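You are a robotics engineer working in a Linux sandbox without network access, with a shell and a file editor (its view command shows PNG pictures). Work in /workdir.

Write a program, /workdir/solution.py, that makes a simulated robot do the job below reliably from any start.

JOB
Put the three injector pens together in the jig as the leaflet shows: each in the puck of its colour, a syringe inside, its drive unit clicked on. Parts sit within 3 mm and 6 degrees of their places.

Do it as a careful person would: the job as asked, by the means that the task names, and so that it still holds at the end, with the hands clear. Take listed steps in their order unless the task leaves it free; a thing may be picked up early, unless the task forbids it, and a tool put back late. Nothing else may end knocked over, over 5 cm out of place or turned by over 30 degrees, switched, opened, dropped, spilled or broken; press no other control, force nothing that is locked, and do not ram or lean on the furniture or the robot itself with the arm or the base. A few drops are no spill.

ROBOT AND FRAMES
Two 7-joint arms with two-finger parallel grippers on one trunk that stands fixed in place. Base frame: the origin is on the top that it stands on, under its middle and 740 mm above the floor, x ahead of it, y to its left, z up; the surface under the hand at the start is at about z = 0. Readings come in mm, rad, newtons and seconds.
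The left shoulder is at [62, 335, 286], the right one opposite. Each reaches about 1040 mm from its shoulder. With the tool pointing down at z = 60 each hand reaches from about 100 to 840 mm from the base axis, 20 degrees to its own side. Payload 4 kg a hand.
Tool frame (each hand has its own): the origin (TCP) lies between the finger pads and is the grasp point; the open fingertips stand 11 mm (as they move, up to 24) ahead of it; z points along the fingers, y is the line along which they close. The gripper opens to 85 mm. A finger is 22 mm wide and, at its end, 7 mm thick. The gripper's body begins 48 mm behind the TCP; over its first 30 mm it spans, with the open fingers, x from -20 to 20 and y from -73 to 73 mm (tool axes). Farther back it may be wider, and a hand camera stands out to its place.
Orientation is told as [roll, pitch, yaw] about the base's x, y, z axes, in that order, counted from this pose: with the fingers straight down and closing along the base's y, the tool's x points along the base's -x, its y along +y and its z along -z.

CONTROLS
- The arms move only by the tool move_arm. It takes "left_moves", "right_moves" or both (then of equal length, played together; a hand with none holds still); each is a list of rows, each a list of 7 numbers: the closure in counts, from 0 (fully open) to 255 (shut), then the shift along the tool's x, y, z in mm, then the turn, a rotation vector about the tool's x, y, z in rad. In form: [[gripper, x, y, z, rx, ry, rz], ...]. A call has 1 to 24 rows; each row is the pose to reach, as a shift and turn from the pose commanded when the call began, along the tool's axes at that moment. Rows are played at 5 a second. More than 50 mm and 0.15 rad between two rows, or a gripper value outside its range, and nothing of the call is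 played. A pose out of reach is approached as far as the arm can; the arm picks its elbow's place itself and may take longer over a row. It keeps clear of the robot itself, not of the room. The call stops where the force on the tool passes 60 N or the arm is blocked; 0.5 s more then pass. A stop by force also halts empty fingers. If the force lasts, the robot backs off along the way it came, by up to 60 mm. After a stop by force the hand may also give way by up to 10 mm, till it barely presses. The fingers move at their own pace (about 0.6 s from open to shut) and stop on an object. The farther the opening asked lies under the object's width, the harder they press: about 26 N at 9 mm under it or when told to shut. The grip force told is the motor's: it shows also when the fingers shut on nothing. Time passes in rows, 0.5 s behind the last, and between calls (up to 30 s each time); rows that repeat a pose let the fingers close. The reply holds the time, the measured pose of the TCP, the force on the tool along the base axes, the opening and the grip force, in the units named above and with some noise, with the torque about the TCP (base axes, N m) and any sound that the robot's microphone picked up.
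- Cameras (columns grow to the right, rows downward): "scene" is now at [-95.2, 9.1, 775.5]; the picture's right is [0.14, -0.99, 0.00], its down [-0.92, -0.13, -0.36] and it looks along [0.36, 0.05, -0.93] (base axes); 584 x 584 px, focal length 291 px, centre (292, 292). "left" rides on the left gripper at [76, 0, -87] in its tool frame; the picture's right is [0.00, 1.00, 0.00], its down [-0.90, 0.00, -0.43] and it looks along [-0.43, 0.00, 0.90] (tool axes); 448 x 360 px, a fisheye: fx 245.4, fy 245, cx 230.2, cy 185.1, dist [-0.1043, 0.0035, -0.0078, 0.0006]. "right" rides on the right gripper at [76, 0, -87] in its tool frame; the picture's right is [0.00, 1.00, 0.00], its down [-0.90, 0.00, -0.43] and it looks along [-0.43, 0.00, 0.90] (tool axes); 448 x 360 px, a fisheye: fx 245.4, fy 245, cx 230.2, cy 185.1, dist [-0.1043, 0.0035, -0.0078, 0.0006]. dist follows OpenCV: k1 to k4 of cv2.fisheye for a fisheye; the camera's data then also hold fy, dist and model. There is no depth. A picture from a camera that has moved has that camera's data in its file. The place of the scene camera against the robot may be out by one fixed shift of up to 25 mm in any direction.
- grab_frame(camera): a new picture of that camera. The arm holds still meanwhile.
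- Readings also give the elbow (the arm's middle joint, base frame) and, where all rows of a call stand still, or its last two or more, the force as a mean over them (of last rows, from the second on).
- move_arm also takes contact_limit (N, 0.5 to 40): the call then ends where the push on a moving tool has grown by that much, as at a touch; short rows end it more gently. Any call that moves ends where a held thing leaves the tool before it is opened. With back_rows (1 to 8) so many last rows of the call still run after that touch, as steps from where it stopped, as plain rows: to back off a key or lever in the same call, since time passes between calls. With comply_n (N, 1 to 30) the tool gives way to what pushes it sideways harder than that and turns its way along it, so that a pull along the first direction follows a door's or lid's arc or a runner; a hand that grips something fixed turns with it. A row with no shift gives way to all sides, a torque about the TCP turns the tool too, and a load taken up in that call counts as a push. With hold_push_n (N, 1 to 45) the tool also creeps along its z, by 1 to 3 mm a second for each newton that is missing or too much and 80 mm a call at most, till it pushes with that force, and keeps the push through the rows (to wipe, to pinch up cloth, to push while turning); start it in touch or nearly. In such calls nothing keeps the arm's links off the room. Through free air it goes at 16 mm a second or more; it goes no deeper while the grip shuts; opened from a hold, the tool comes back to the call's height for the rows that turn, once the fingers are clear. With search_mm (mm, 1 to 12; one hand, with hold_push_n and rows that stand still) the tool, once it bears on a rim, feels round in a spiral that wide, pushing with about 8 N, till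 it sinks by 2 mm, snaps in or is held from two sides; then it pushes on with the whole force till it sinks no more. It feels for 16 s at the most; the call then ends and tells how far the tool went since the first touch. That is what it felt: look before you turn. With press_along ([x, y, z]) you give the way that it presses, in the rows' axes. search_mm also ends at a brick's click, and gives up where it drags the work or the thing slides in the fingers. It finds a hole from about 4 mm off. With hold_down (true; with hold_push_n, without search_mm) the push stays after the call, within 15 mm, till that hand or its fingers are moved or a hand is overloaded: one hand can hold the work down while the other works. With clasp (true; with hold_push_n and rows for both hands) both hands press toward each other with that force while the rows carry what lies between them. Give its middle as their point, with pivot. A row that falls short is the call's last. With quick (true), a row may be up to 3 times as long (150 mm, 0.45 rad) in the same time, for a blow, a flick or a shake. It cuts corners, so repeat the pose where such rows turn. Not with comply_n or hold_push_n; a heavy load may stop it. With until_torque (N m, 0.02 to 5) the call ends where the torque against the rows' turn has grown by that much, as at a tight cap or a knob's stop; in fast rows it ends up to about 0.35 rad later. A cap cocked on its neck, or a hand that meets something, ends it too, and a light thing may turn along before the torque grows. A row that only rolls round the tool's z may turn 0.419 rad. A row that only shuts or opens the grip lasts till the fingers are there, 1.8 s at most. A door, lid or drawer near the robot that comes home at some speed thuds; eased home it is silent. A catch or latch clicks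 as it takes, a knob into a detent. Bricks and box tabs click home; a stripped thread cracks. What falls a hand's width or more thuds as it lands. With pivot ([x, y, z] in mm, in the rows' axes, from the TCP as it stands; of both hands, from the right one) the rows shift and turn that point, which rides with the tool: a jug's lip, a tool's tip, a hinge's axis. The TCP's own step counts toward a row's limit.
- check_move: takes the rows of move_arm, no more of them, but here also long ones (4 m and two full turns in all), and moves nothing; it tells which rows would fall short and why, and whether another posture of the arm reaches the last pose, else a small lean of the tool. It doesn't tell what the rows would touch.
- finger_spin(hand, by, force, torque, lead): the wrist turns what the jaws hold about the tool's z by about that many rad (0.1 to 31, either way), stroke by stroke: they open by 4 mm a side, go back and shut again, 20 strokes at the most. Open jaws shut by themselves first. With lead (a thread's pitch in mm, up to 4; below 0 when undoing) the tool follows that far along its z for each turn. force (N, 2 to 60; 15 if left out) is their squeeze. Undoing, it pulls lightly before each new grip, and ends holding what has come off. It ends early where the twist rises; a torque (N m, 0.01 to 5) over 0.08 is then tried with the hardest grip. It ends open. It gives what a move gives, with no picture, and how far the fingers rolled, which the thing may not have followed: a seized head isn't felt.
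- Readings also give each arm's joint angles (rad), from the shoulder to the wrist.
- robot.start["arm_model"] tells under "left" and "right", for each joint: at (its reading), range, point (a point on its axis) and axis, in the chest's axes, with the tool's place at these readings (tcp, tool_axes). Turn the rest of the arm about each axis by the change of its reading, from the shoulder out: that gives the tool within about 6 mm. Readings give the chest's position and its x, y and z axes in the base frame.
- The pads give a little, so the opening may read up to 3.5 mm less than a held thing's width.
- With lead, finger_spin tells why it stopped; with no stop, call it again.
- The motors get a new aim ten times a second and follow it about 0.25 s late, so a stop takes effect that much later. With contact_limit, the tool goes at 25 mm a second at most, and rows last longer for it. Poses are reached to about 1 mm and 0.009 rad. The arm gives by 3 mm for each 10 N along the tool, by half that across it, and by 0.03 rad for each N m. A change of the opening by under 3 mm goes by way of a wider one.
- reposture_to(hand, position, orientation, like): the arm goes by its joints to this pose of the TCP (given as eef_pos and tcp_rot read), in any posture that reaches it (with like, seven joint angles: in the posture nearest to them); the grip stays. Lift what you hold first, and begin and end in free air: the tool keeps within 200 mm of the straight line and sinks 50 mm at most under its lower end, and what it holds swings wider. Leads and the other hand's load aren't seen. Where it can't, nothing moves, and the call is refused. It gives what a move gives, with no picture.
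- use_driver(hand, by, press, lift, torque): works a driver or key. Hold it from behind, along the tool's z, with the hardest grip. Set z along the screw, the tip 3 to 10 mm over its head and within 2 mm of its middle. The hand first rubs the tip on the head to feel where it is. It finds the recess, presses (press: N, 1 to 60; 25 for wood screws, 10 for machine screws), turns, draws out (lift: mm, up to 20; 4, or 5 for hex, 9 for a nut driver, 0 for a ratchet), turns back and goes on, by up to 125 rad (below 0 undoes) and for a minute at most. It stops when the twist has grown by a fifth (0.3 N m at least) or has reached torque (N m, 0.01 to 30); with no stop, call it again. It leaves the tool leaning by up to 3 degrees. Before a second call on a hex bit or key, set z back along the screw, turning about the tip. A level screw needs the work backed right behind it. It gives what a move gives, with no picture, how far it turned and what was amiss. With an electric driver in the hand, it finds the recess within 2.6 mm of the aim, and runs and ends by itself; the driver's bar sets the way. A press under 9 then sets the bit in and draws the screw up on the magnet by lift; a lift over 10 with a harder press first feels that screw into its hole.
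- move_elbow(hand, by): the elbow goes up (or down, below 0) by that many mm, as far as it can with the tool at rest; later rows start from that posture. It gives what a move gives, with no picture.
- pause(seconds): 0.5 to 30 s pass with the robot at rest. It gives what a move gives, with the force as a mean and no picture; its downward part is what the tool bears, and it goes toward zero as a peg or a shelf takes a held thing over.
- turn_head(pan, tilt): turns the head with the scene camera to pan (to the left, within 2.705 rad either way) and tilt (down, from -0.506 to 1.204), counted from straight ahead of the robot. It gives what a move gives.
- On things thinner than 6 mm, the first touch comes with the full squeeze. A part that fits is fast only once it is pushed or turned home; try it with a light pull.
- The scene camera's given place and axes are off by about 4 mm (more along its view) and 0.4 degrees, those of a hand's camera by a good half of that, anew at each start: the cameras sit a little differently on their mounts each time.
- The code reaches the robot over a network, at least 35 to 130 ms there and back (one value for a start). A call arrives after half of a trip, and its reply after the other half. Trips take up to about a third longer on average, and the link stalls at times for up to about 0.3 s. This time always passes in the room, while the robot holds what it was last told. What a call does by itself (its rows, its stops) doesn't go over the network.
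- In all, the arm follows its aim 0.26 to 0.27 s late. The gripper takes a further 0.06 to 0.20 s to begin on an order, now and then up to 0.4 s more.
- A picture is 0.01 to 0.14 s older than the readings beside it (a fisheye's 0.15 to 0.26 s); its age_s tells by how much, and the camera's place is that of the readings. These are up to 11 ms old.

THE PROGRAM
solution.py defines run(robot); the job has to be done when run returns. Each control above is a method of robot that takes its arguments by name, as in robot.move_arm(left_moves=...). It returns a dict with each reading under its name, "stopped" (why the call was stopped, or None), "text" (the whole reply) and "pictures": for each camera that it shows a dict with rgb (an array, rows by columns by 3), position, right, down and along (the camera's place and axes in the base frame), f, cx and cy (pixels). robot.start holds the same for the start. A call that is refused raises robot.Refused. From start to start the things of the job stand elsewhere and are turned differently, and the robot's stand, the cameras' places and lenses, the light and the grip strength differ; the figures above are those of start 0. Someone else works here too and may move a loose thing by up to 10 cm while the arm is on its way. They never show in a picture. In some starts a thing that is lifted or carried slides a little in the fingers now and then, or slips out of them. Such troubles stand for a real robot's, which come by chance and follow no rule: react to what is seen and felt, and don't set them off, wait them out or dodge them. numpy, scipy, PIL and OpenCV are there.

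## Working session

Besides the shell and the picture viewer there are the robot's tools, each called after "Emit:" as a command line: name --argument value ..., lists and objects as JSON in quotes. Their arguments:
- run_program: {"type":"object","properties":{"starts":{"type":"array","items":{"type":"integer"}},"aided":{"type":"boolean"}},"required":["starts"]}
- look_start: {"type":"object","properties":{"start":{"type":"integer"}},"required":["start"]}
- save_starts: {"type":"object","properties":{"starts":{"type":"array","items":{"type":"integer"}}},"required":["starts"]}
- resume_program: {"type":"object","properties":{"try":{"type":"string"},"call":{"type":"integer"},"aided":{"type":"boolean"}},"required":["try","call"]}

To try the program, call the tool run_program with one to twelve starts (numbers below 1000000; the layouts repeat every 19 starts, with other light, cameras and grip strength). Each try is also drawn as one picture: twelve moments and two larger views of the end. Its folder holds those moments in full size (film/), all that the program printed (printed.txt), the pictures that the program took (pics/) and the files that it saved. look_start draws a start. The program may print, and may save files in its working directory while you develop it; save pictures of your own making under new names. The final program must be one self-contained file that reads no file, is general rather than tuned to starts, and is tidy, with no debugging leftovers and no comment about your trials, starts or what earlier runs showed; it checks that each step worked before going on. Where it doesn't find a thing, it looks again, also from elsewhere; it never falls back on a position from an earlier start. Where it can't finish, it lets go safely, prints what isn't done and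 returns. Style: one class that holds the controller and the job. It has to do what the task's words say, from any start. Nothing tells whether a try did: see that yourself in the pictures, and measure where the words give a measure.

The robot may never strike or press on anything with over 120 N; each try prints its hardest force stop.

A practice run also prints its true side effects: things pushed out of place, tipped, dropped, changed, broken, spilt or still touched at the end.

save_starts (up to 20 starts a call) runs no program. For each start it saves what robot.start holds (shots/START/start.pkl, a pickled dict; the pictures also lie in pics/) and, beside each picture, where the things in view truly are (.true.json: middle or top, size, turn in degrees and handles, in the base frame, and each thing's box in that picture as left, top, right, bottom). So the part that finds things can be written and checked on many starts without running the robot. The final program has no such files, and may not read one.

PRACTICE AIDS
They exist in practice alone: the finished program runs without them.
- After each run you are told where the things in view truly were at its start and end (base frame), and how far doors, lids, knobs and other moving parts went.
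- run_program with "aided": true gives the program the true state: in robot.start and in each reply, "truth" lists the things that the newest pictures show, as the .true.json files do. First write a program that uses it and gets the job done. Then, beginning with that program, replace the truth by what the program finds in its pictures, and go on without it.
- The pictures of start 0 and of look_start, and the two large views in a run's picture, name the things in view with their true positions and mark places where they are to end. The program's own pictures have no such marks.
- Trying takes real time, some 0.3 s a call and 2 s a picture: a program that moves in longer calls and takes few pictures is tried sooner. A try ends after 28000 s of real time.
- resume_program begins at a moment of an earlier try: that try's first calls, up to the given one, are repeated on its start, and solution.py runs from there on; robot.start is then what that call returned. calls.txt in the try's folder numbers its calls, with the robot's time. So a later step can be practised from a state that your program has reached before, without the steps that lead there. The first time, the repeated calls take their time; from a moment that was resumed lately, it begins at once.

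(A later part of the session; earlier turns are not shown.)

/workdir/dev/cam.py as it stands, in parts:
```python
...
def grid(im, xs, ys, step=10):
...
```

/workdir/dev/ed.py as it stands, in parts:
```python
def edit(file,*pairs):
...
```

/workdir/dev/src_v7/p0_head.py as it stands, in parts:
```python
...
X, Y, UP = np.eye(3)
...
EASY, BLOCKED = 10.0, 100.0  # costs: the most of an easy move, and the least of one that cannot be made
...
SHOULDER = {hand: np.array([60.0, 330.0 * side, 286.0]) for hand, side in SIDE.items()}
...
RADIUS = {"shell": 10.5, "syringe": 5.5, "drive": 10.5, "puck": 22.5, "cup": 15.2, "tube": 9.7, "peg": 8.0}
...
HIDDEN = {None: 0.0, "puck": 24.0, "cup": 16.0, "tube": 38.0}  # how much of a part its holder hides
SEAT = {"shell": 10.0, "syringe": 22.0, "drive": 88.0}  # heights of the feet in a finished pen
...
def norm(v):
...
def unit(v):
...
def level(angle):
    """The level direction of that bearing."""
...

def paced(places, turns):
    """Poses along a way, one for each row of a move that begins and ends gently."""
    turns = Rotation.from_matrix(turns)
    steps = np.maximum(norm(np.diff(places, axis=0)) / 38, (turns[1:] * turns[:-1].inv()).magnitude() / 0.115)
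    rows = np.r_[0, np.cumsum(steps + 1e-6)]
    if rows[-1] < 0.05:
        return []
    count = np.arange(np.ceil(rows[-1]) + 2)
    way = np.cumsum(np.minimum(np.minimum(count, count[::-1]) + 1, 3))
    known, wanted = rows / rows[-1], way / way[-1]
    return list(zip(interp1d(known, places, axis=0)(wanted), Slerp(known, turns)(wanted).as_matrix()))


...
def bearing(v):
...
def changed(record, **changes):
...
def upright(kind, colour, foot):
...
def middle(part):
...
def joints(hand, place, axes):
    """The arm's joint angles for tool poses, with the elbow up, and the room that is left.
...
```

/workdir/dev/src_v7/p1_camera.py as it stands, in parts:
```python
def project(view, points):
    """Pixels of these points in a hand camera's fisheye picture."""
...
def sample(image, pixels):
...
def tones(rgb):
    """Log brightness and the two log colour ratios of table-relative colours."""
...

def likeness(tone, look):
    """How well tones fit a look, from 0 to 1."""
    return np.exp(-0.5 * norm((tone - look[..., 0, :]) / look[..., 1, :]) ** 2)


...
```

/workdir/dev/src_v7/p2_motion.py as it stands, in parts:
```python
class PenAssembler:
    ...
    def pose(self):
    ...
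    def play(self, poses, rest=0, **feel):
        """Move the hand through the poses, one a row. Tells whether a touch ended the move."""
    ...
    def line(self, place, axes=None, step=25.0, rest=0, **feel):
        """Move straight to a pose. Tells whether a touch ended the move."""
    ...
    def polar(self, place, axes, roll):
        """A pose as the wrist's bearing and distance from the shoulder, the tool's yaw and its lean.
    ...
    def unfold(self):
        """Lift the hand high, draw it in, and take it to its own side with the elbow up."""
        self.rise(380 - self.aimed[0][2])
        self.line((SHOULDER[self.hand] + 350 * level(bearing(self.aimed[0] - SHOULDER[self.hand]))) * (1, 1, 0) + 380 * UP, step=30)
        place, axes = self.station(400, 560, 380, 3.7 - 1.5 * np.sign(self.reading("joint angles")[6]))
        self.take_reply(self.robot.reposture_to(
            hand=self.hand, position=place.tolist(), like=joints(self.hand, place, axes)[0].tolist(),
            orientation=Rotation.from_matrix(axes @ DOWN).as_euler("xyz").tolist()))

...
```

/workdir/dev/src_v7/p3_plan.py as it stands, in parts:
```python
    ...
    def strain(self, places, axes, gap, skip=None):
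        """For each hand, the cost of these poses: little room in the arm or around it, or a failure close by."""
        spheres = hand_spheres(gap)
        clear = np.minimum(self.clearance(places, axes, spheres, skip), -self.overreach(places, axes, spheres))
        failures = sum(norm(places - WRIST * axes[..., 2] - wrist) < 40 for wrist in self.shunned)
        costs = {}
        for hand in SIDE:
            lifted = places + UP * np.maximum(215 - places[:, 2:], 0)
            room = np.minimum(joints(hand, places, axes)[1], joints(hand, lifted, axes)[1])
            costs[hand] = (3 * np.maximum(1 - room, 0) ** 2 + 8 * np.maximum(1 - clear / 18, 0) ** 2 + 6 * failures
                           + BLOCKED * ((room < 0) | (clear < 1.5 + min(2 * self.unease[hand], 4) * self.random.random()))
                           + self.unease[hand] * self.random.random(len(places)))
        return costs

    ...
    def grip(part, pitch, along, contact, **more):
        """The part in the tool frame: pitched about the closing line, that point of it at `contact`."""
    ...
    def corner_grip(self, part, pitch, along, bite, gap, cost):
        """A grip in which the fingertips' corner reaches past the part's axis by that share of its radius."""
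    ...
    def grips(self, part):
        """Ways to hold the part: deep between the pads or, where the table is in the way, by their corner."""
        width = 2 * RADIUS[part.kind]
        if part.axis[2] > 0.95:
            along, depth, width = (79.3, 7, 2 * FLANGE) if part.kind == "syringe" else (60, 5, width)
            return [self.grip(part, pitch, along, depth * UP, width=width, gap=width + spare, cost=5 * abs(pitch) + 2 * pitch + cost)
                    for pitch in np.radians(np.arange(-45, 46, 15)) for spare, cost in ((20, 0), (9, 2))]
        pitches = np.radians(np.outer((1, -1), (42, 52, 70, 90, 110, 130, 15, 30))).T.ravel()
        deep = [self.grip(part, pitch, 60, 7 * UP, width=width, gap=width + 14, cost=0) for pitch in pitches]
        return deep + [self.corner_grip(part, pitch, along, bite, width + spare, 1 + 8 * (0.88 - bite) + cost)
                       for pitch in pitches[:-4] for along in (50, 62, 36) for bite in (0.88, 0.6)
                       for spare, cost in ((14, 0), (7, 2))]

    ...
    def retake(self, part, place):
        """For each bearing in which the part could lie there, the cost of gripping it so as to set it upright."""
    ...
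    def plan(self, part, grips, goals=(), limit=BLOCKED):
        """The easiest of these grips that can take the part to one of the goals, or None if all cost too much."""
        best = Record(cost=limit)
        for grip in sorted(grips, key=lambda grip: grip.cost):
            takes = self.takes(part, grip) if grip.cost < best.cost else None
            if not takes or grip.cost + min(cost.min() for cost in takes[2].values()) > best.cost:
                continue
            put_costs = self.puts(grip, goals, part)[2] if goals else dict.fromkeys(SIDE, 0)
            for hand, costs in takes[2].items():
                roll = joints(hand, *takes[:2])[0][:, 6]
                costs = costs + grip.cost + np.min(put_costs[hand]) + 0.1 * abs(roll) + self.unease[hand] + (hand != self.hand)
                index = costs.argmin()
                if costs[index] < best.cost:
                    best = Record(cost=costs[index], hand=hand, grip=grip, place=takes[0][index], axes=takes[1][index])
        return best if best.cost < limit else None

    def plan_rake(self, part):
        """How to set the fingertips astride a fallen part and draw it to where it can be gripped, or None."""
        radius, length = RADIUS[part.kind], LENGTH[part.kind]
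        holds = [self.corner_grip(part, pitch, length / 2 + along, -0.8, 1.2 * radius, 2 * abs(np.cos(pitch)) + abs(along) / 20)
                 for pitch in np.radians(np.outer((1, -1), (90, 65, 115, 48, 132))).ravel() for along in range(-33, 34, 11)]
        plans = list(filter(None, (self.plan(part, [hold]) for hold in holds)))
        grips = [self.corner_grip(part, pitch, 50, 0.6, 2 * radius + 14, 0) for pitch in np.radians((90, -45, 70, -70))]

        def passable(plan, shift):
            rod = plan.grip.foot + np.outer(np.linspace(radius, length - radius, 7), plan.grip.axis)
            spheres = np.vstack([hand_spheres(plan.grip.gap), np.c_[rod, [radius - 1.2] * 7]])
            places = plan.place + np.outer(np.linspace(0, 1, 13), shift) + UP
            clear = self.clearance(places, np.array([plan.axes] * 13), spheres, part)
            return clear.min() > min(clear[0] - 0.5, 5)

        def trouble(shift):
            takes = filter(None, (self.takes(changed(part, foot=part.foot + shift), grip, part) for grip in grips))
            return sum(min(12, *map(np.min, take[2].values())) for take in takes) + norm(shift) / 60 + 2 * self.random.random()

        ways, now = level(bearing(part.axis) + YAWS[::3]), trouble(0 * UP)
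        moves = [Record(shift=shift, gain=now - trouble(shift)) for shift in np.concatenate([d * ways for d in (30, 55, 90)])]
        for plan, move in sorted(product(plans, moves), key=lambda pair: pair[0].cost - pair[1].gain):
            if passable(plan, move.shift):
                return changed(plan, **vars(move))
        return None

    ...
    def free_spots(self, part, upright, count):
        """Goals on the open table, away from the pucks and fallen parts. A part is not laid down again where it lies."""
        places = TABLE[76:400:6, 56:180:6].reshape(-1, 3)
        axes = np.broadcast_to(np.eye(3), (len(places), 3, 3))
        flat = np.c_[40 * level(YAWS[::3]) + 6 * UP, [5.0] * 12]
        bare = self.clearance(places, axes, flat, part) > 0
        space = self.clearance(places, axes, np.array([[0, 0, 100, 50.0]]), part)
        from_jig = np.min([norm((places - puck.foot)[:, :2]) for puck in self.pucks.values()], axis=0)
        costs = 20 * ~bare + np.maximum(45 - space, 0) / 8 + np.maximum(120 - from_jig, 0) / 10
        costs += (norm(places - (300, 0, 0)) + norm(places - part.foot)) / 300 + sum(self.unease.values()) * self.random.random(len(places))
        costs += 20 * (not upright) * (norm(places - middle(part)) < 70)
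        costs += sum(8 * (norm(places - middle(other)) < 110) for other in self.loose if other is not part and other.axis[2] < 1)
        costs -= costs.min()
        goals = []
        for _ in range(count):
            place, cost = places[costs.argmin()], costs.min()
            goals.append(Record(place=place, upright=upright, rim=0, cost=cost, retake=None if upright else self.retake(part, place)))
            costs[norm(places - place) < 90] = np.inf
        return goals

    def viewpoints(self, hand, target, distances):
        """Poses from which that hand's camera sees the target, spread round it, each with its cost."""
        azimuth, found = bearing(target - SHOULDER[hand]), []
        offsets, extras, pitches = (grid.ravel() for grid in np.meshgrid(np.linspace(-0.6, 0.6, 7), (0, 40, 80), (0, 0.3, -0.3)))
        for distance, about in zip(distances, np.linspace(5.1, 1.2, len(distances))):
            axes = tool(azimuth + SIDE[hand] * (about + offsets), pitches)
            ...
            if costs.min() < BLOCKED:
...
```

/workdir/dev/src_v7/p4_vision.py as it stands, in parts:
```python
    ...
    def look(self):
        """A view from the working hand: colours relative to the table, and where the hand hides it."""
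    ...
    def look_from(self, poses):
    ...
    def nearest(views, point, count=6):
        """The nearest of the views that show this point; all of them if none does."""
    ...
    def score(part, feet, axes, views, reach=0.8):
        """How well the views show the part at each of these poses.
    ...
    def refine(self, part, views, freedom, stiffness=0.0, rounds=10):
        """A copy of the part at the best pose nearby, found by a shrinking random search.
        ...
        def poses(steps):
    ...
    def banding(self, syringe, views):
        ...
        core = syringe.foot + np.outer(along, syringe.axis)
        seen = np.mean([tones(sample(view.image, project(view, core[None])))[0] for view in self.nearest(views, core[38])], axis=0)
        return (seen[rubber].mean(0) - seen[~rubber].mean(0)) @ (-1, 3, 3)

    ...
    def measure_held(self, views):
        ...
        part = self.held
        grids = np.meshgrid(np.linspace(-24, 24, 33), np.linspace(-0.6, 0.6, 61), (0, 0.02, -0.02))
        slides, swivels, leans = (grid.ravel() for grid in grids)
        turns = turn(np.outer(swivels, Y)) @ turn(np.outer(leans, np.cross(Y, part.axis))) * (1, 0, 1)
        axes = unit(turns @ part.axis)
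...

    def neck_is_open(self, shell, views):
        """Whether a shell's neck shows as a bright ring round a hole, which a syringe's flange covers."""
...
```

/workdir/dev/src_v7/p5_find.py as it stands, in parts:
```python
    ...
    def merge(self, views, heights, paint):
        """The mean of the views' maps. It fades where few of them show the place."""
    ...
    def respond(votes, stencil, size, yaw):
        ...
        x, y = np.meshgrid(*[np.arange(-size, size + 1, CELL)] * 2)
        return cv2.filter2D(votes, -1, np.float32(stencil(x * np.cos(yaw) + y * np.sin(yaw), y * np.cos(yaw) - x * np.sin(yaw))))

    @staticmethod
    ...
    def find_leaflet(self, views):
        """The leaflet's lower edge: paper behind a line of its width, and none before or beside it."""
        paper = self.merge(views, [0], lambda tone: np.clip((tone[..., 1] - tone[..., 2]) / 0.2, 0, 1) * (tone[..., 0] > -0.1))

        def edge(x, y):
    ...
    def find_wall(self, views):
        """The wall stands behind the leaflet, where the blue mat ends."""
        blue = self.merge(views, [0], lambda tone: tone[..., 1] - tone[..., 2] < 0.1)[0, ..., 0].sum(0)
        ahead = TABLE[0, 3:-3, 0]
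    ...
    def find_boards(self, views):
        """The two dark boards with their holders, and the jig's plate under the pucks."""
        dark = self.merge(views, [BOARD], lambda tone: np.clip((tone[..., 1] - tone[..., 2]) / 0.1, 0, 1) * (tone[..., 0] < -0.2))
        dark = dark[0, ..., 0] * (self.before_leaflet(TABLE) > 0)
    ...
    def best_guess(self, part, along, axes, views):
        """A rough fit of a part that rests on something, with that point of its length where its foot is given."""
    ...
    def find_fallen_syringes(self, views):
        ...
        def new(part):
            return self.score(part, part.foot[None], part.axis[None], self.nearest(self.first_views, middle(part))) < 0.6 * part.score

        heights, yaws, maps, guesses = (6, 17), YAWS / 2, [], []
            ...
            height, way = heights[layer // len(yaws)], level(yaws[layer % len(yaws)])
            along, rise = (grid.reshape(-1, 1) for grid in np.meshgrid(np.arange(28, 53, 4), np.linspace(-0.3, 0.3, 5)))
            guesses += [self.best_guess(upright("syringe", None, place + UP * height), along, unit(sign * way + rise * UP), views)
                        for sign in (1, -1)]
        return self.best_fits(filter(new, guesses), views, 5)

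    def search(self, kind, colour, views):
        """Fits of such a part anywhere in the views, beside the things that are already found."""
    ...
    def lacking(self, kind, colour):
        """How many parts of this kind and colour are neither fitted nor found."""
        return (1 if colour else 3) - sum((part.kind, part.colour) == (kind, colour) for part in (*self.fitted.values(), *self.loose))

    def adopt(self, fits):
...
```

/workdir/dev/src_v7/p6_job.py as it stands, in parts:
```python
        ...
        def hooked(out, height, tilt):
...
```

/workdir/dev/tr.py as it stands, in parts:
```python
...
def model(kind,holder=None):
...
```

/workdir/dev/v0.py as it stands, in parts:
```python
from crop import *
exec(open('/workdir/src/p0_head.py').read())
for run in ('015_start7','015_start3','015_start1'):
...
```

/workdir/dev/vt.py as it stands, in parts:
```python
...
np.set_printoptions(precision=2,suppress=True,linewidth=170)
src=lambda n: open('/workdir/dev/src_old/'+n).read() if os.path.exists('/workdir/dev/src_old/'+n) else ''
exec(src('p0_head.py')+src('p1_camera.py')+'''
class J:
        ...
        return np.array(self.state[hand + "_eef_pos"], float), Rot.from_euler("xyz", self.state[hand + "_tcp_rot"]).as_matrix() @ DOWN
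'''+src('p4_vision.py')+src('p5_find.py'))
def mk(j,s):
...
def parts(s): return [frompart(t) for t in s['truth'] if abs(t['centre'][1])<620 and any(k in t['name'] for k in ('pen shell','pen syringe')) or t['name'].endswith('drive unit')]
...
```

```bash
cd /workdir && cat > /tmp/e.py <<'P'
import sys; sys.path.insert(0,'/workdir/dev')
from ed import *
edit('p2_motion.py',
("""        self.line((SHOULDER[self.hand] + 350 * level(bearing(self.aimed[0] - SHOULDER[self.hand]))) * (1, 1, 0) + 380 * UP, step=30)
""","""        drawn_in = SHOULDER[self.hand] + 350 * level(bearing(self.aimed[0] - SHOULDER[self.hand]))
        self.line(drawn_in * (1, 1, 0) + 380 * UP, step=30)
"""))
edit('p3_plan.py',
("""            return [self.grip(part, pitch, along, depth * UP, width=width, gap=width + spare, cost=5 * abs(pitch) + 2 * pitch + cost)
""","""            return [self.grip(part, pitch, along, depth * UP, width=width, gap=width + spare,
                              cost=5 * abs(pitch) + 2 * pitch + cost)
"""),
("""                costs = costs + grip.cost + np.min(put_costs[hand]) + 0.1 * abs(roll) + self.unease[hand] + (hand != self.hand)
""","""                costs = costs + grip.cost + np.min(put_costs[hand]) + 0.1 * abs(roll)
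                costs += self.unease[hand] + (hand != self.hand)
"""),
("""        holds = [self.corner_grip(part, pitch, length / 2 + along, -0.8, 1.2 * radius, 2 * abs(np.cos(pitch)) + abs(along) / 20)
                 for pitch in np.radians(np.outer((1, -1), (90, 65, 115, 48, 132))).ravel() for along in range(-33, 34, 11)]
""","""        pitches = np.radians(np.outer((1, -1), (90, 65, 115, 48, 132))).ravel()
        holds = [self.corner_grip(part, pitch, length / 2 + along, -0.8, 1.2 * radius,
                                  cost=2 * abs(np.cos(pitch)) + abs(along) / 20)
                 for pitch in pitches for along in range(-33, 34, 11)]
"""),
("""            return sum(min(12, *map(np.min, take[2].values())) for take in takes) + norm(shift) / 60 + 2 * self.random.random()
""","""            gripping = sum(min(12, *map(np.min, take[2].values())) for take in takes)
            return gripping + norm(shift) / 60 + 2 * self.random.random()
"""),
("""        costs += (norm(places - (300, 0, 0)) + norm(places - part.foot)) / 300 + sum(self.unease.values()) * self.random.random(len(places))
""","""        costs += (norm(places - (300, 0, 0)) + norm(places - part.foot)) / 300
        costs += sum(self.unease.values()) * self.random.random(len(places))
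"""),
("""        costs += sum(8 * (norm(places - middle(other)) < 110) for other in self.loose if other is not part and other.axis[2] < 1)
""","""        fallen = [other for other in self.loose if other is not part and other.axis[2] < 1]
        costs += sum(8 * (norm(places - middle(other)) < 110) for other in fallen)
"""),
("""            goals.append(Record(place=place, upright=upright, rim=0, cost=cost, retake=None if upright else self.retake(part, place)))
""","""            retake = None if upright else self.retake(part, place)
            goals.append(Record(place=place, upright=upright, rim=0, cost=cost, retake=retake))
"""),
("""        offsets, extras, pitches = (grid.ravel() for grid in np.meshgrid(np.linspace(-0.6, 0.6, 7), (0, 40, 80), (0, 0.3, -0.3)))
""","""        offsets, extras, pitches = pairings(np.linspace(-0.6, 0.6, 7), (0, 40, 80), (0, 0.3, -0.3))
"""))
edit('p0_head.py',
("""def paced(places, turns):""",'''def pairings(*choices):
    """All combinations of these choices, as one array for each."""
    return [grid.ravel() for grid in np.meshgrid(*choices)]


def paced(places, turns):'''))
edit('p4_vision.py',
("""        seen = np.mean([tones(sample(view.image, project(view, core[None])))[0] for view in self.nearest(views, core[38])], axis=0)
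""","""        views = self.nearest(views, core[38])
        seen = np.mean([tones(sample(view.image, project(view, core[None])))[0] for view in views], axis=0)
"""),
("""        grids = np.meshgrid(np.linspace(-24, 24, 33), np.linspace(-0.6, 0.6, 61), (0, 0.02, -0.02))
        slides, swivels, leans = (grid.ravel() for grid in grids)
""","""        slides, swivels, leans = pairings(np.linspace(-24, 24, 33), np.linspace(-0.6, 0.6, 61), (0, 0.02, -0.02))
"""))
edit('p5_find.py',
("""        return cv2.filter2D(votes, -1, np.float32(stencil(x * np.cos(yaw) + y * np.sin(yaw), y * np.cos(yaw) - x * np.sin(yaw))))
""","""        cos, sin = np.cos(yaw), np.sin(yaw)
        return cv2.filter2D(votes, -1, np.float32(stencil(x * cos + y * sin, y * cos - x * sin)))
"""),
("""        paper = self.merge(views, [0], lambda tone: np.clip((tone[..., 1] - tone[..., 2]) / 0.2, 0, 1) * (tone[..., 0] > -0.1))
""","""        paper = self.merge(views, [0], lambda tone: np.clip(warmth(tone) / 0.2, 0, 1) * (tone[..., 0] > -0.1))
"""),
("lambda tone: tone[..., 1] - tone[..., 2] < 0.1)","lambda tone: warmth(tone) < 0.1)"),
("""np.clip((tone[..., 1] - tone[..., 2]) / 0.1, 0, 1)""","np.clip(warmth(tone) / 0.1, 0, 1)"),
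("""            return self.score(part, part.foot[None], part.axis[None], self.nearest(self.first_views, middle(part))) < 0.6 * part.score
""","""            before = self.nearest(self.first_views, middle(part))
            return self.score(part, part.foot[None], part.axis[None], before) < 0.6 * part.score
"""),
("""            along, rise = (grid.reshape(-1, 1) for grid in np.meshgrid(np.arange(28, 53, 4), np.linspace(-0.3, 0.3, 5)))
            guesses += [self.best_guess(upright("syringe", None, place + UP * height), along, unit(sign * way + rise * UP), views)
                        for sign in (1, -1)]
""","""            guess = upright("syringe", None, place + UP * height)
            along, rise = (values[:, None] for values in pairings(np.arange(28, 53, 4), np.linspace(-0.3, 0.3, 5)))
            guesses += [self.best_guess(guess, along, unit(sign * way + rise * UP), views) for sign in (1, -1)]
"""),
("""        return (1 if colour else 3) - sum((part.kind, part.colour) == (kind, colour) for part in (*self.fitted.values(), *self.loose))
""","""        known = (*self.fitted.values(), *self.loose)
        return (1 if colour else 3) - sum((part.kind, part.colour) == (kind, colour) for part in known)
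"""))
edit('p1_camera.py',
("""def likeness(tone, look):""",'''def warmth(tone):
    """How much redder than blue a tone is, against the bare table."""
    return tone[..., 1] - tone[..., 2]


def likeness(tone, look):'''))
P
python /tmp/e.py && awk 'length>122 {print FILENAME": "FNR": "length": "$0}' src/*.py; cat dev/x_drop.py; cat dev/wrap.py
```

```text
src/p0_head.py: 163: 124:     return Record(kind=kind, colour=None if kind == "syringe" else puck.colour, foot=np.array([*puck.foot[:2], SEAT[kind]]),
src/p2_motion.py: 111: 125:         azimuth, radius, yaw, *lean = np.linspace(start, self.polar(place, axes, joints(self.hand, place, axes)[0][6]), 25).T
src/p2_motion.py: 139: 123:         path = paced([origin, places[0]], [basis, basis]) + paced(places, turns) + paced([places[-1], place], [axes, axes])
src/p3_plan.py: 134: 123:             costs += self.strain(place + UP * (RADIUS[part.kind] + 1) - axes @ middle(grip), axes, grip.gap, part).values()
src/p3_plan.py: 177: 126:         moves = [Record(shift=shift, gain=now - trouble(shift)) for shift in np.concatenate([d * ways for d in (30, 55, 90)])]
src/p4_vision.py: 99: 125:             shown = (probes[..., 3].min(0) > 0.99) & (model.ends * (above - heights) >= 0) & (heights >= HIDDEN[part.holder])
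src/p4_vision.py: 128: 124:             scores = sum(self.score(body, *poses(steps), views, reach) for body in bodies) - stiffness * (steps ** 2).sum(1)
src/p5_find.py: 216: 125:                 if capped or ("syringe", colour) in known or colour == self.pen and not self.neck_is_open(shell, self.views):
src/p6_job.py: 227: 123:         self.play([hooked(-3, height - (height + 3.5) * t, 1 - t) for t in np.arange(1, 11) / 10], rest=1, contact_limit=4)
src/p6_job.py: 253: 124:             views = self.look_from(sorted(poses, key=lambda pose: norm(pose[1] - self.aimed[1]).max())[:1]) or [self.look()]
KINDS = KINDS_
_play = Dev.play
def play(s, poses, rest=0, **feel):
    poses = list(poses)
    if not hasattr(s, 'drops'):
        s.rng = np.random.default_rng(int(abs(s.robot.start['left_eef_pos'][1]) * 10) + SEED_)
        s.drops = {k: s.rng.integers(3) for k in KINDS}
    names = [f.name for f in traceback.extract_stack()]
    if s.held and s.pen and 'view_of_rim' in names and 'travel' in names and len(poses) > 6 and s.drops.get(s.held.kind) == COLOURS.index(s.pen):
        del s.drops[s.held.kind]
        n = int(s.rng.uniform(0.1, 0.95) * len(poses)) + 1
        _play(s, poses[:n])
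        s.log('DROP', carried(s.held, *s.pose())); s.gap = 40; s.held = None
        try: _play(s, poses[n:n + 4] or poses[-1:], rest=2)
        except RuntimeError: pass
        raise RuntimeError('dropped on purpose')
    return _play(s, poses, rest, **feel)
Dev.play = play


# ---- development wrapper
import pickle, time, traceback
np.set_printoptions(precision=1, suppress=True, linewidth=200)
Base = PenAssembler
def show(v):
    if isinstance(v, Record) and hasattr(v, 'kind'):
        return f"<{(v.colour or '')[:1]}{v.kind[:2]} {middle(v).round(1)}" + ('' if v.axis[2] == 1 else f" ax({v.axis[0]:.2f} {v.axis[1]:.2f} {v.axis[2]:.2f})") + (f" s{v.score:.2f}>" if hasattr(v, 'score') else '>')
    return str(v)
class Spy:
    def __init__(s, robot): s.r = robot; s.start = robot.start; s.Refused = robot.Refused; s.last = None
    def __getattr__(s, n):
        def call(**k):
            s.last = getattr(s.r, n)(**k); return s.last
        return call
class Dev(Base):
    def __init__(s, robot):
        Base.__init__(s, Spy(robot)); s.out = open('log.txt', 'w'); s.shots = []; s.truth = []; s.t0 = time.process_time(); s.count = {}
    def log(s, *a): print('%6.1f %5.1f' % (s.state['time_s'], time.process_time() - s.t0), s.hand[0], *map(show, a), file=s.out, flush=True)
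    def take_reply(s, r):
        Base.take_reply(s, r)
        for l in r['text'].split('\n'):
            if not any(l.startswith(k) for k in ('time_s', 'left_', 'right_', 'chest', 'head pan', 'truth')) and 'stops so far' not in l and 'joints allow' not in l and 'as much as was asked' not in l and not l.endswith('can: row 1'): s.log('   >>', l.replace('; the commanded pose is now the measured one', '')[:150])
    def look(s):
        v = Base.look(s); g = s.robot.last; s.truth = g.get('truth', [])
        tag = '/'.join(f.name for f in traceback.extract_stack()[-5:-1] if f.name != 'w')
        s.shots.append({**{k: x for k, x in s.state.items() if k not in ('pictures', 'text')}, **g, 'tag': tag, 'hand': s.hand, 'held': s.held and vars(s.held), 'mount': dict(s.mount), 'pucks': {c: p.foot for c, p in s.pucks.items()}, 'pen': s.pen})
        return v
    def err(s, part, truth=None):
        T = [t for t in (truth or s.truth) if part.kind in t['name'] and 'board' not in t['name'] and (part.colour or '') in t['name']]
        if not T: return ''
        t = min(T, key=lambda t: norm(middle(part) - t['centre'])); return f"err{(middle(part) - t['centre']).round(1)} tilt {np.degrees(np.arccos(np.clip(part.axis[2],-1,1))):.0f}/{t['tilt']}"
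    def survey(s, again=False):
        n = len(s.shots); Base.survey(s, again); T = [t for x in s.shots[n:] for t in x.get('truth', [])]
        s.log('SURVEY', f'#{n}-{len(s.shots)}', 'leaflet', s.leaflet.foot[:2], round(np.degrees(s.leaflet.yaw)), 'wall', s.wall, 'slabs', *[f"{c[:2]}{np.degrees(y):.0f}" for c, y, *_ in s.slabs], 'fitted', len(s.fitted))
        s.log('    ', *[f"{(p.colour or '')[:1]}{p.kind[:2]} {p.score:.2f} " + (f'{middle(p).round()} {s.err(p, T)}' if p.axis[2] < 1 or 'err' not in s.err(p, T) or max(map(abs, map(float, s.err(p, T)[4:].split(']')[0].split()))) > 2.5 else 'ok') + ' |' for p in s.loose])
    def find_parts(s, c):
        Base.find_parts(s, c); s.log('  find_parts', len(s.fitted), len(s.loose), *[p for p in s.loose if p.axis[2] < 1 or p.score < SURE])
    def measure(s, part, views):
        r = Base.measure(s, part, views)
        if views is not s.views: s.log('  measure', f'#{len(s.shots)-1}', r, 'd', r.foot - part.foot, s.err(r))
        return r
    def measure_held(s, view):
        h = s.held; r = Base.measure_held(s, view); p = carried(s.held, *s.pose())
        s.log('  held', f'#{len(s.shots)-1}', p, 'dfoot', s.held.foot - h.foot, 'daxis', np.degrees(s.held.axis - h.axis), s.err(p), 'gap', s.reading('finger_gap'), '' if r else 'NOT SEEN'); return r
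    def inspect(s, part):
        r = Base.inspect(s, part); s.log('inspect', f'#{len(s.shots)-1}', part, r, s.err(r)); return r
    def reach_for(s, part, plan, *a):
        g = plan.grip; s.log('RAKE' if a else 'PICK', part, plan.hand, getattr(plan, 'shift', ''), f'gap {g.gap:.0f}', f'cost {plan.cost:.1f} pitch {np.degrees(g.pitch):.0f} contact {g.contact} s {(g.contact - g.foot) @ g.axis:.0f} lean {np.degrees(np.arccos(min(1,-plan.axes[2,2]))):.0f}')
        return Base.reach_for(s, part, plan, *a)
    def travel(s, place, axes):
        Base.travel(s, place, axes); q = s.reading('joint angles')
        if abs(q[2]) > 0.6: s.log('posture', q, place)
    def play(s, poses, rest=0, **feel):
        poses = list(poses); q = s.reading('joint angles')
        try: return Base.play(s, poses, rest, **feel)
        except RuntimeError:
            s.log('play failed', len(poses), 'from', poses[0][0], 'to', poses[-1][0], 'at', s.pose()[0], 'q', q, s.reading('joint angles'), 'want', joints(s.hand, *poses[min(19, len(poses) - 1)])[0]); raise
    def neck_is_open(s, shell, views):
        r = Base.neck_is_open(s, shell, views); s.log('  neck open', r); return r
    def persist(s, step, *a, **k):
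        def step2(*a):
            try: return step(*a)
            except Exception as e: s.log('MISHAP', step.__name__, a, s.pen, repr(e)[:150], [f.name for f in traceback.extract_tb(e.__traceback__)][1:]); raise
        return Base.persist(s, step2, *a, **k)
def traced(name):
    def w(s, *a, **k):
        r = getattr(Base, name)(s, *a, **k); s.log(name, s.pen, '->', r, *(['foot', carried(s.held, *s.pose()).foot] if s.held else [])); return r
    setattr(Dev, name, w)
for name in ('review', 'put_shell_in', 'put_syringe_in', 'feed', 'put_drive_on', 'confirm', 'set_down', 'shell_follows', 'rake'): traced(name)
#EXTRA
def run(robot):
    j = Dev(robot)
    try: j.assemble()
    except Exception: j.log('CRASH', traceback.format_exc()); raise
    finally:
        j.log('END', len(j.fitted)); pickle.dump(j.shots, open('shots.pkl', 'wb'))
```

```bash
cd /workdir && cat > /tmp/e.py <<'P'
import sys; sys.path.insert(0,'/workdir/dev')
from ed import *
edit('p0_head.py',
("""    return Record(kind=kind, colour=None if kind == "syringe" else puck.colour, foot=np.array([*puck.foot[:2], SEAT[kind]]),
                  axis=UP, holder="puck" if kind == "shell" else None)
""","""    part = upright(kind, None if kind == "syringe" else puck.colour, np.array([*puck.foot[:2], SEAT[kind]]))
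    return changed(part, holder="puck" if kind == "shell" else None)
"""))
edit('p2_motion.py',
("""        azimuth, radius, yaw, *lean = np.linspace(start, self.polar(place, axes, joints(self.hand, place, axes)[0][6]), 25).T
""","""        end = self.polar(place, axes, joints(self.hand, place, axes)[0][6])
        azimuth, radius, yaw, *lean = np.linspace(start, end, 25).T
"""),
("""        path = paced([origin, places[0]], [basis, basis]) + paced(places, turns) + paced([places[-1], place], [axes, axes])
        self.play(path or [(place, axes)], rest=1)
""","""        up, down = paced([origin, places[0]], [basis, basis]), paced([places[-1], place], [axes, axes])
        self.play(up + paced(places, turns) + down or [(place, axes)], rest=1)
"""))
edit('p3_plan.py',
("""            costs += self.strain(place + UP * (RADIUS[part.kind] + 1) - axes @ middle(grip), axes, grip.gap, part).values()
""","""            places = place + UP * (RADIUS[part.kind] + 1) - axes @ middle(grip)
            costs += self.strain(places, axes, grip.gap, part).values()
"""),
("""        moves = [Record(shift=shift, gain=now - trouble(shift)) for shift in np.concatenate([d * ways for d in (30, 55, 90)])]
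""","""        moves = [Record(shift=far * way, gain=now - trouble(far * way)) for far in (30, 55, 90) for way in ways]
"""))
edit('p4_vision.py',
("""            shown = (probes[..., 3].min(0) > 0.99) & (model.ends * (above - heights) >= 0) & (heights >= HIDDEN[part.holder])
            shown = shown * np.minimum(norm(along) / scale, 1)
""","""            exposed = (model.ends * (above - heights) >= 0) & (heights >= HIDDEN[part.holder])
            shown = (exposed & (probes[..., 3].min(0) > 0.99)) * np.minimum(norm(along) / scale, 1)
"""),
("""            scores = sum(self.score(body, *poses(steps), views, reach) for body in bodies) - stiffness * (steps ** 2).sum(1)
            best = steps[np.argsort(-scores)[:len(steps) // 6]]
""","""            scores = sum(self.score(body, *poses(steps), views, reach) for body in bodies)
            best = steps[np.argsort(stiffness * (steps ** 2).sum(1) - scores)[:len(steps) // 6]]
"""))
edit('p5_find.py',
("""                if capped or ("syringe", colour) in known or colour == self.pen and not self.neck_is_open(shell, self.views):
""","""                filled = capped or ("syringe", colour) in known
                if filled or colour == self.pen and not self.neck_is_open(shell, self.views):
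"""))
edit('p6_job.py',
("""        self.play([hooked(-3, height - (height + 3.5) * t, 1 - t) for t in np.arange(1, 11) / 10], rest=1, contact_limit=4)
""","""        righting = [hooked(-3, height - (height + 3.5) * t, 1 - t) for t in np.arange(1, 11) / 10]
        self.play(righting, rest=1, contact_limit=4)
"""),
("""            views = self.look_from(sorted(poses, key=lambda pose: norm(pose[1] - self.aimed[1]).max())[:1]) or [self.look()]
""","""            poses.sort(key=lambda pose: norm(pose[1] - self.aimed[1]).max())
            views = self.look_from(poses[:1]) or [self.look()]
"""))
P
python /tmp/e.py && awk 'length>120 {print FILENAME": "FNR": "length": "$0}' src/*.py; dev/mk.sh "('shell','syringe','drive')" 4; python -m pyflakes /tmp/final.py 2>&1 | head
```

```text
src/p3_plan.py: 58: 122:                            + BLOCKED * ((room < 0) | (clear < 1.5 + min(2 * self.unease[hand], 4) * self.random.random()))
src/p3_plan.py: 194: 121:         """Goals on the open table, away from the pucks and fallen parts. A part is not laid down again where it lies."""
src/p4_vision.py: 97: 121:             probes = np.array([sample(view.image, pixels + across * way[..., None]) for way in (-far, -near, near, far)])
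src/p4_vision.py: 182: 121:         flat = self.refine(changed(part, foot=centre - axis * length / 2, axis=axis, settled=True), views, 1.5 * freedom)
src/p5_find.py: 140: 121:         return self.refine(changed(part, foot=feet[index], axis=axes[index]), views, 4 * np.tile(np.eye(3), 2), rounds=4)
src/p6_job.py: 24: 122:         fits += [fit for fit in self.search(part.kind, part.colour, self.views) if norm(middle(fit) - middle(part)) < 110]
1589 /tmp/final.py
python3.13: No module named pyflakes
```

```bash
cd /workdir && cat > /tmp/e.py <<'P'
import sys; sys.path.insert(0,'/workdir/dev')
from ed import *
edit('p3_plan.py',
("""            costs[hand] = (3 * np.maximum(1 - room, 0) ** 2 + 8 * np.maximum(1 - clear / 18, 0) ** 2 + 6 * failures
                           + BLOCKED * ((room < 0) | (clear < 1.5 + min(2 * self.unease[hand], 4) * self.random.random()))
                           + self.unease[hand] * self.random.random(len(places)))
""","""            margin = 1.5 + min(2 * self.unease[hand], 4) * self.random.random()
            costs[hand] = (3 * np.maximum(1 - room, 0) ** 2 + 8 * np.maximum(1 - clear / 18, 0) ** 2 + 6 * failures
                           + BLOCKED * ((room < 0) | (clear < margin))
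                           + self.unease[hand] * self.random.random(len(places)))
"""),
("""Goals on the open table, away from the pucks and fallen parts. A part is not laid down again where it lies.""","""Goals on the open table, away from the pucks and fallen parts. A part is not laid down where it lies."""))
edit('p4_vision.py',
("""            probes = np.array([sample(view.image, pixels + across * way[..., None]) for way in (-far, -near, near, far)])
""","""            probes = np.array([sample(view.image, pixels + across * by[..., None]) for by in (-far, -near, near, far)])
"""),
("""        flat = self.refine(changed(part, foot=centre - axis * length / 2, axis=axis, settled=True), views, 1.5 * freedom)
""","""        flat = changed(part, foot=centre - axis * length / 2, axis=axis, settled=True)
        flat = self.refine(flat, views, 1.5 * freedom)
"""))
edit('p5_find.py',
("""        return self.refine(changed(part, foot=feet[index], axis=axes[index]), views, 4 * np.tile(np.eye(3), 2), rounds=4)
""","""        guess = changed(part, foot=feet[index], axis=axes[index])
        return self.refine(guess, views, 4 * np.tile(np.eye(3), 2), rounds=4)
"""))
edit('p6_job.py',
("""        fits += [fit for fit in self.search(part.kind, part.colour, self.views) if norm(middle(fit) - middle(part)) < 110]
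""","""        found = self.search(part.kind, part.colour, self.views)
        fits += [fit for fit in found if norm(middle(fit) - middle(part)) < 110]
"""))
P
python /tmp/e.py && awk 'length>120 {print FILENAME": "FNR": "length": "$0}' src/*.py; dev/mk.sh "('shell','syringe','drive')" 4
```

```text
1593 /tmp/final.py
```

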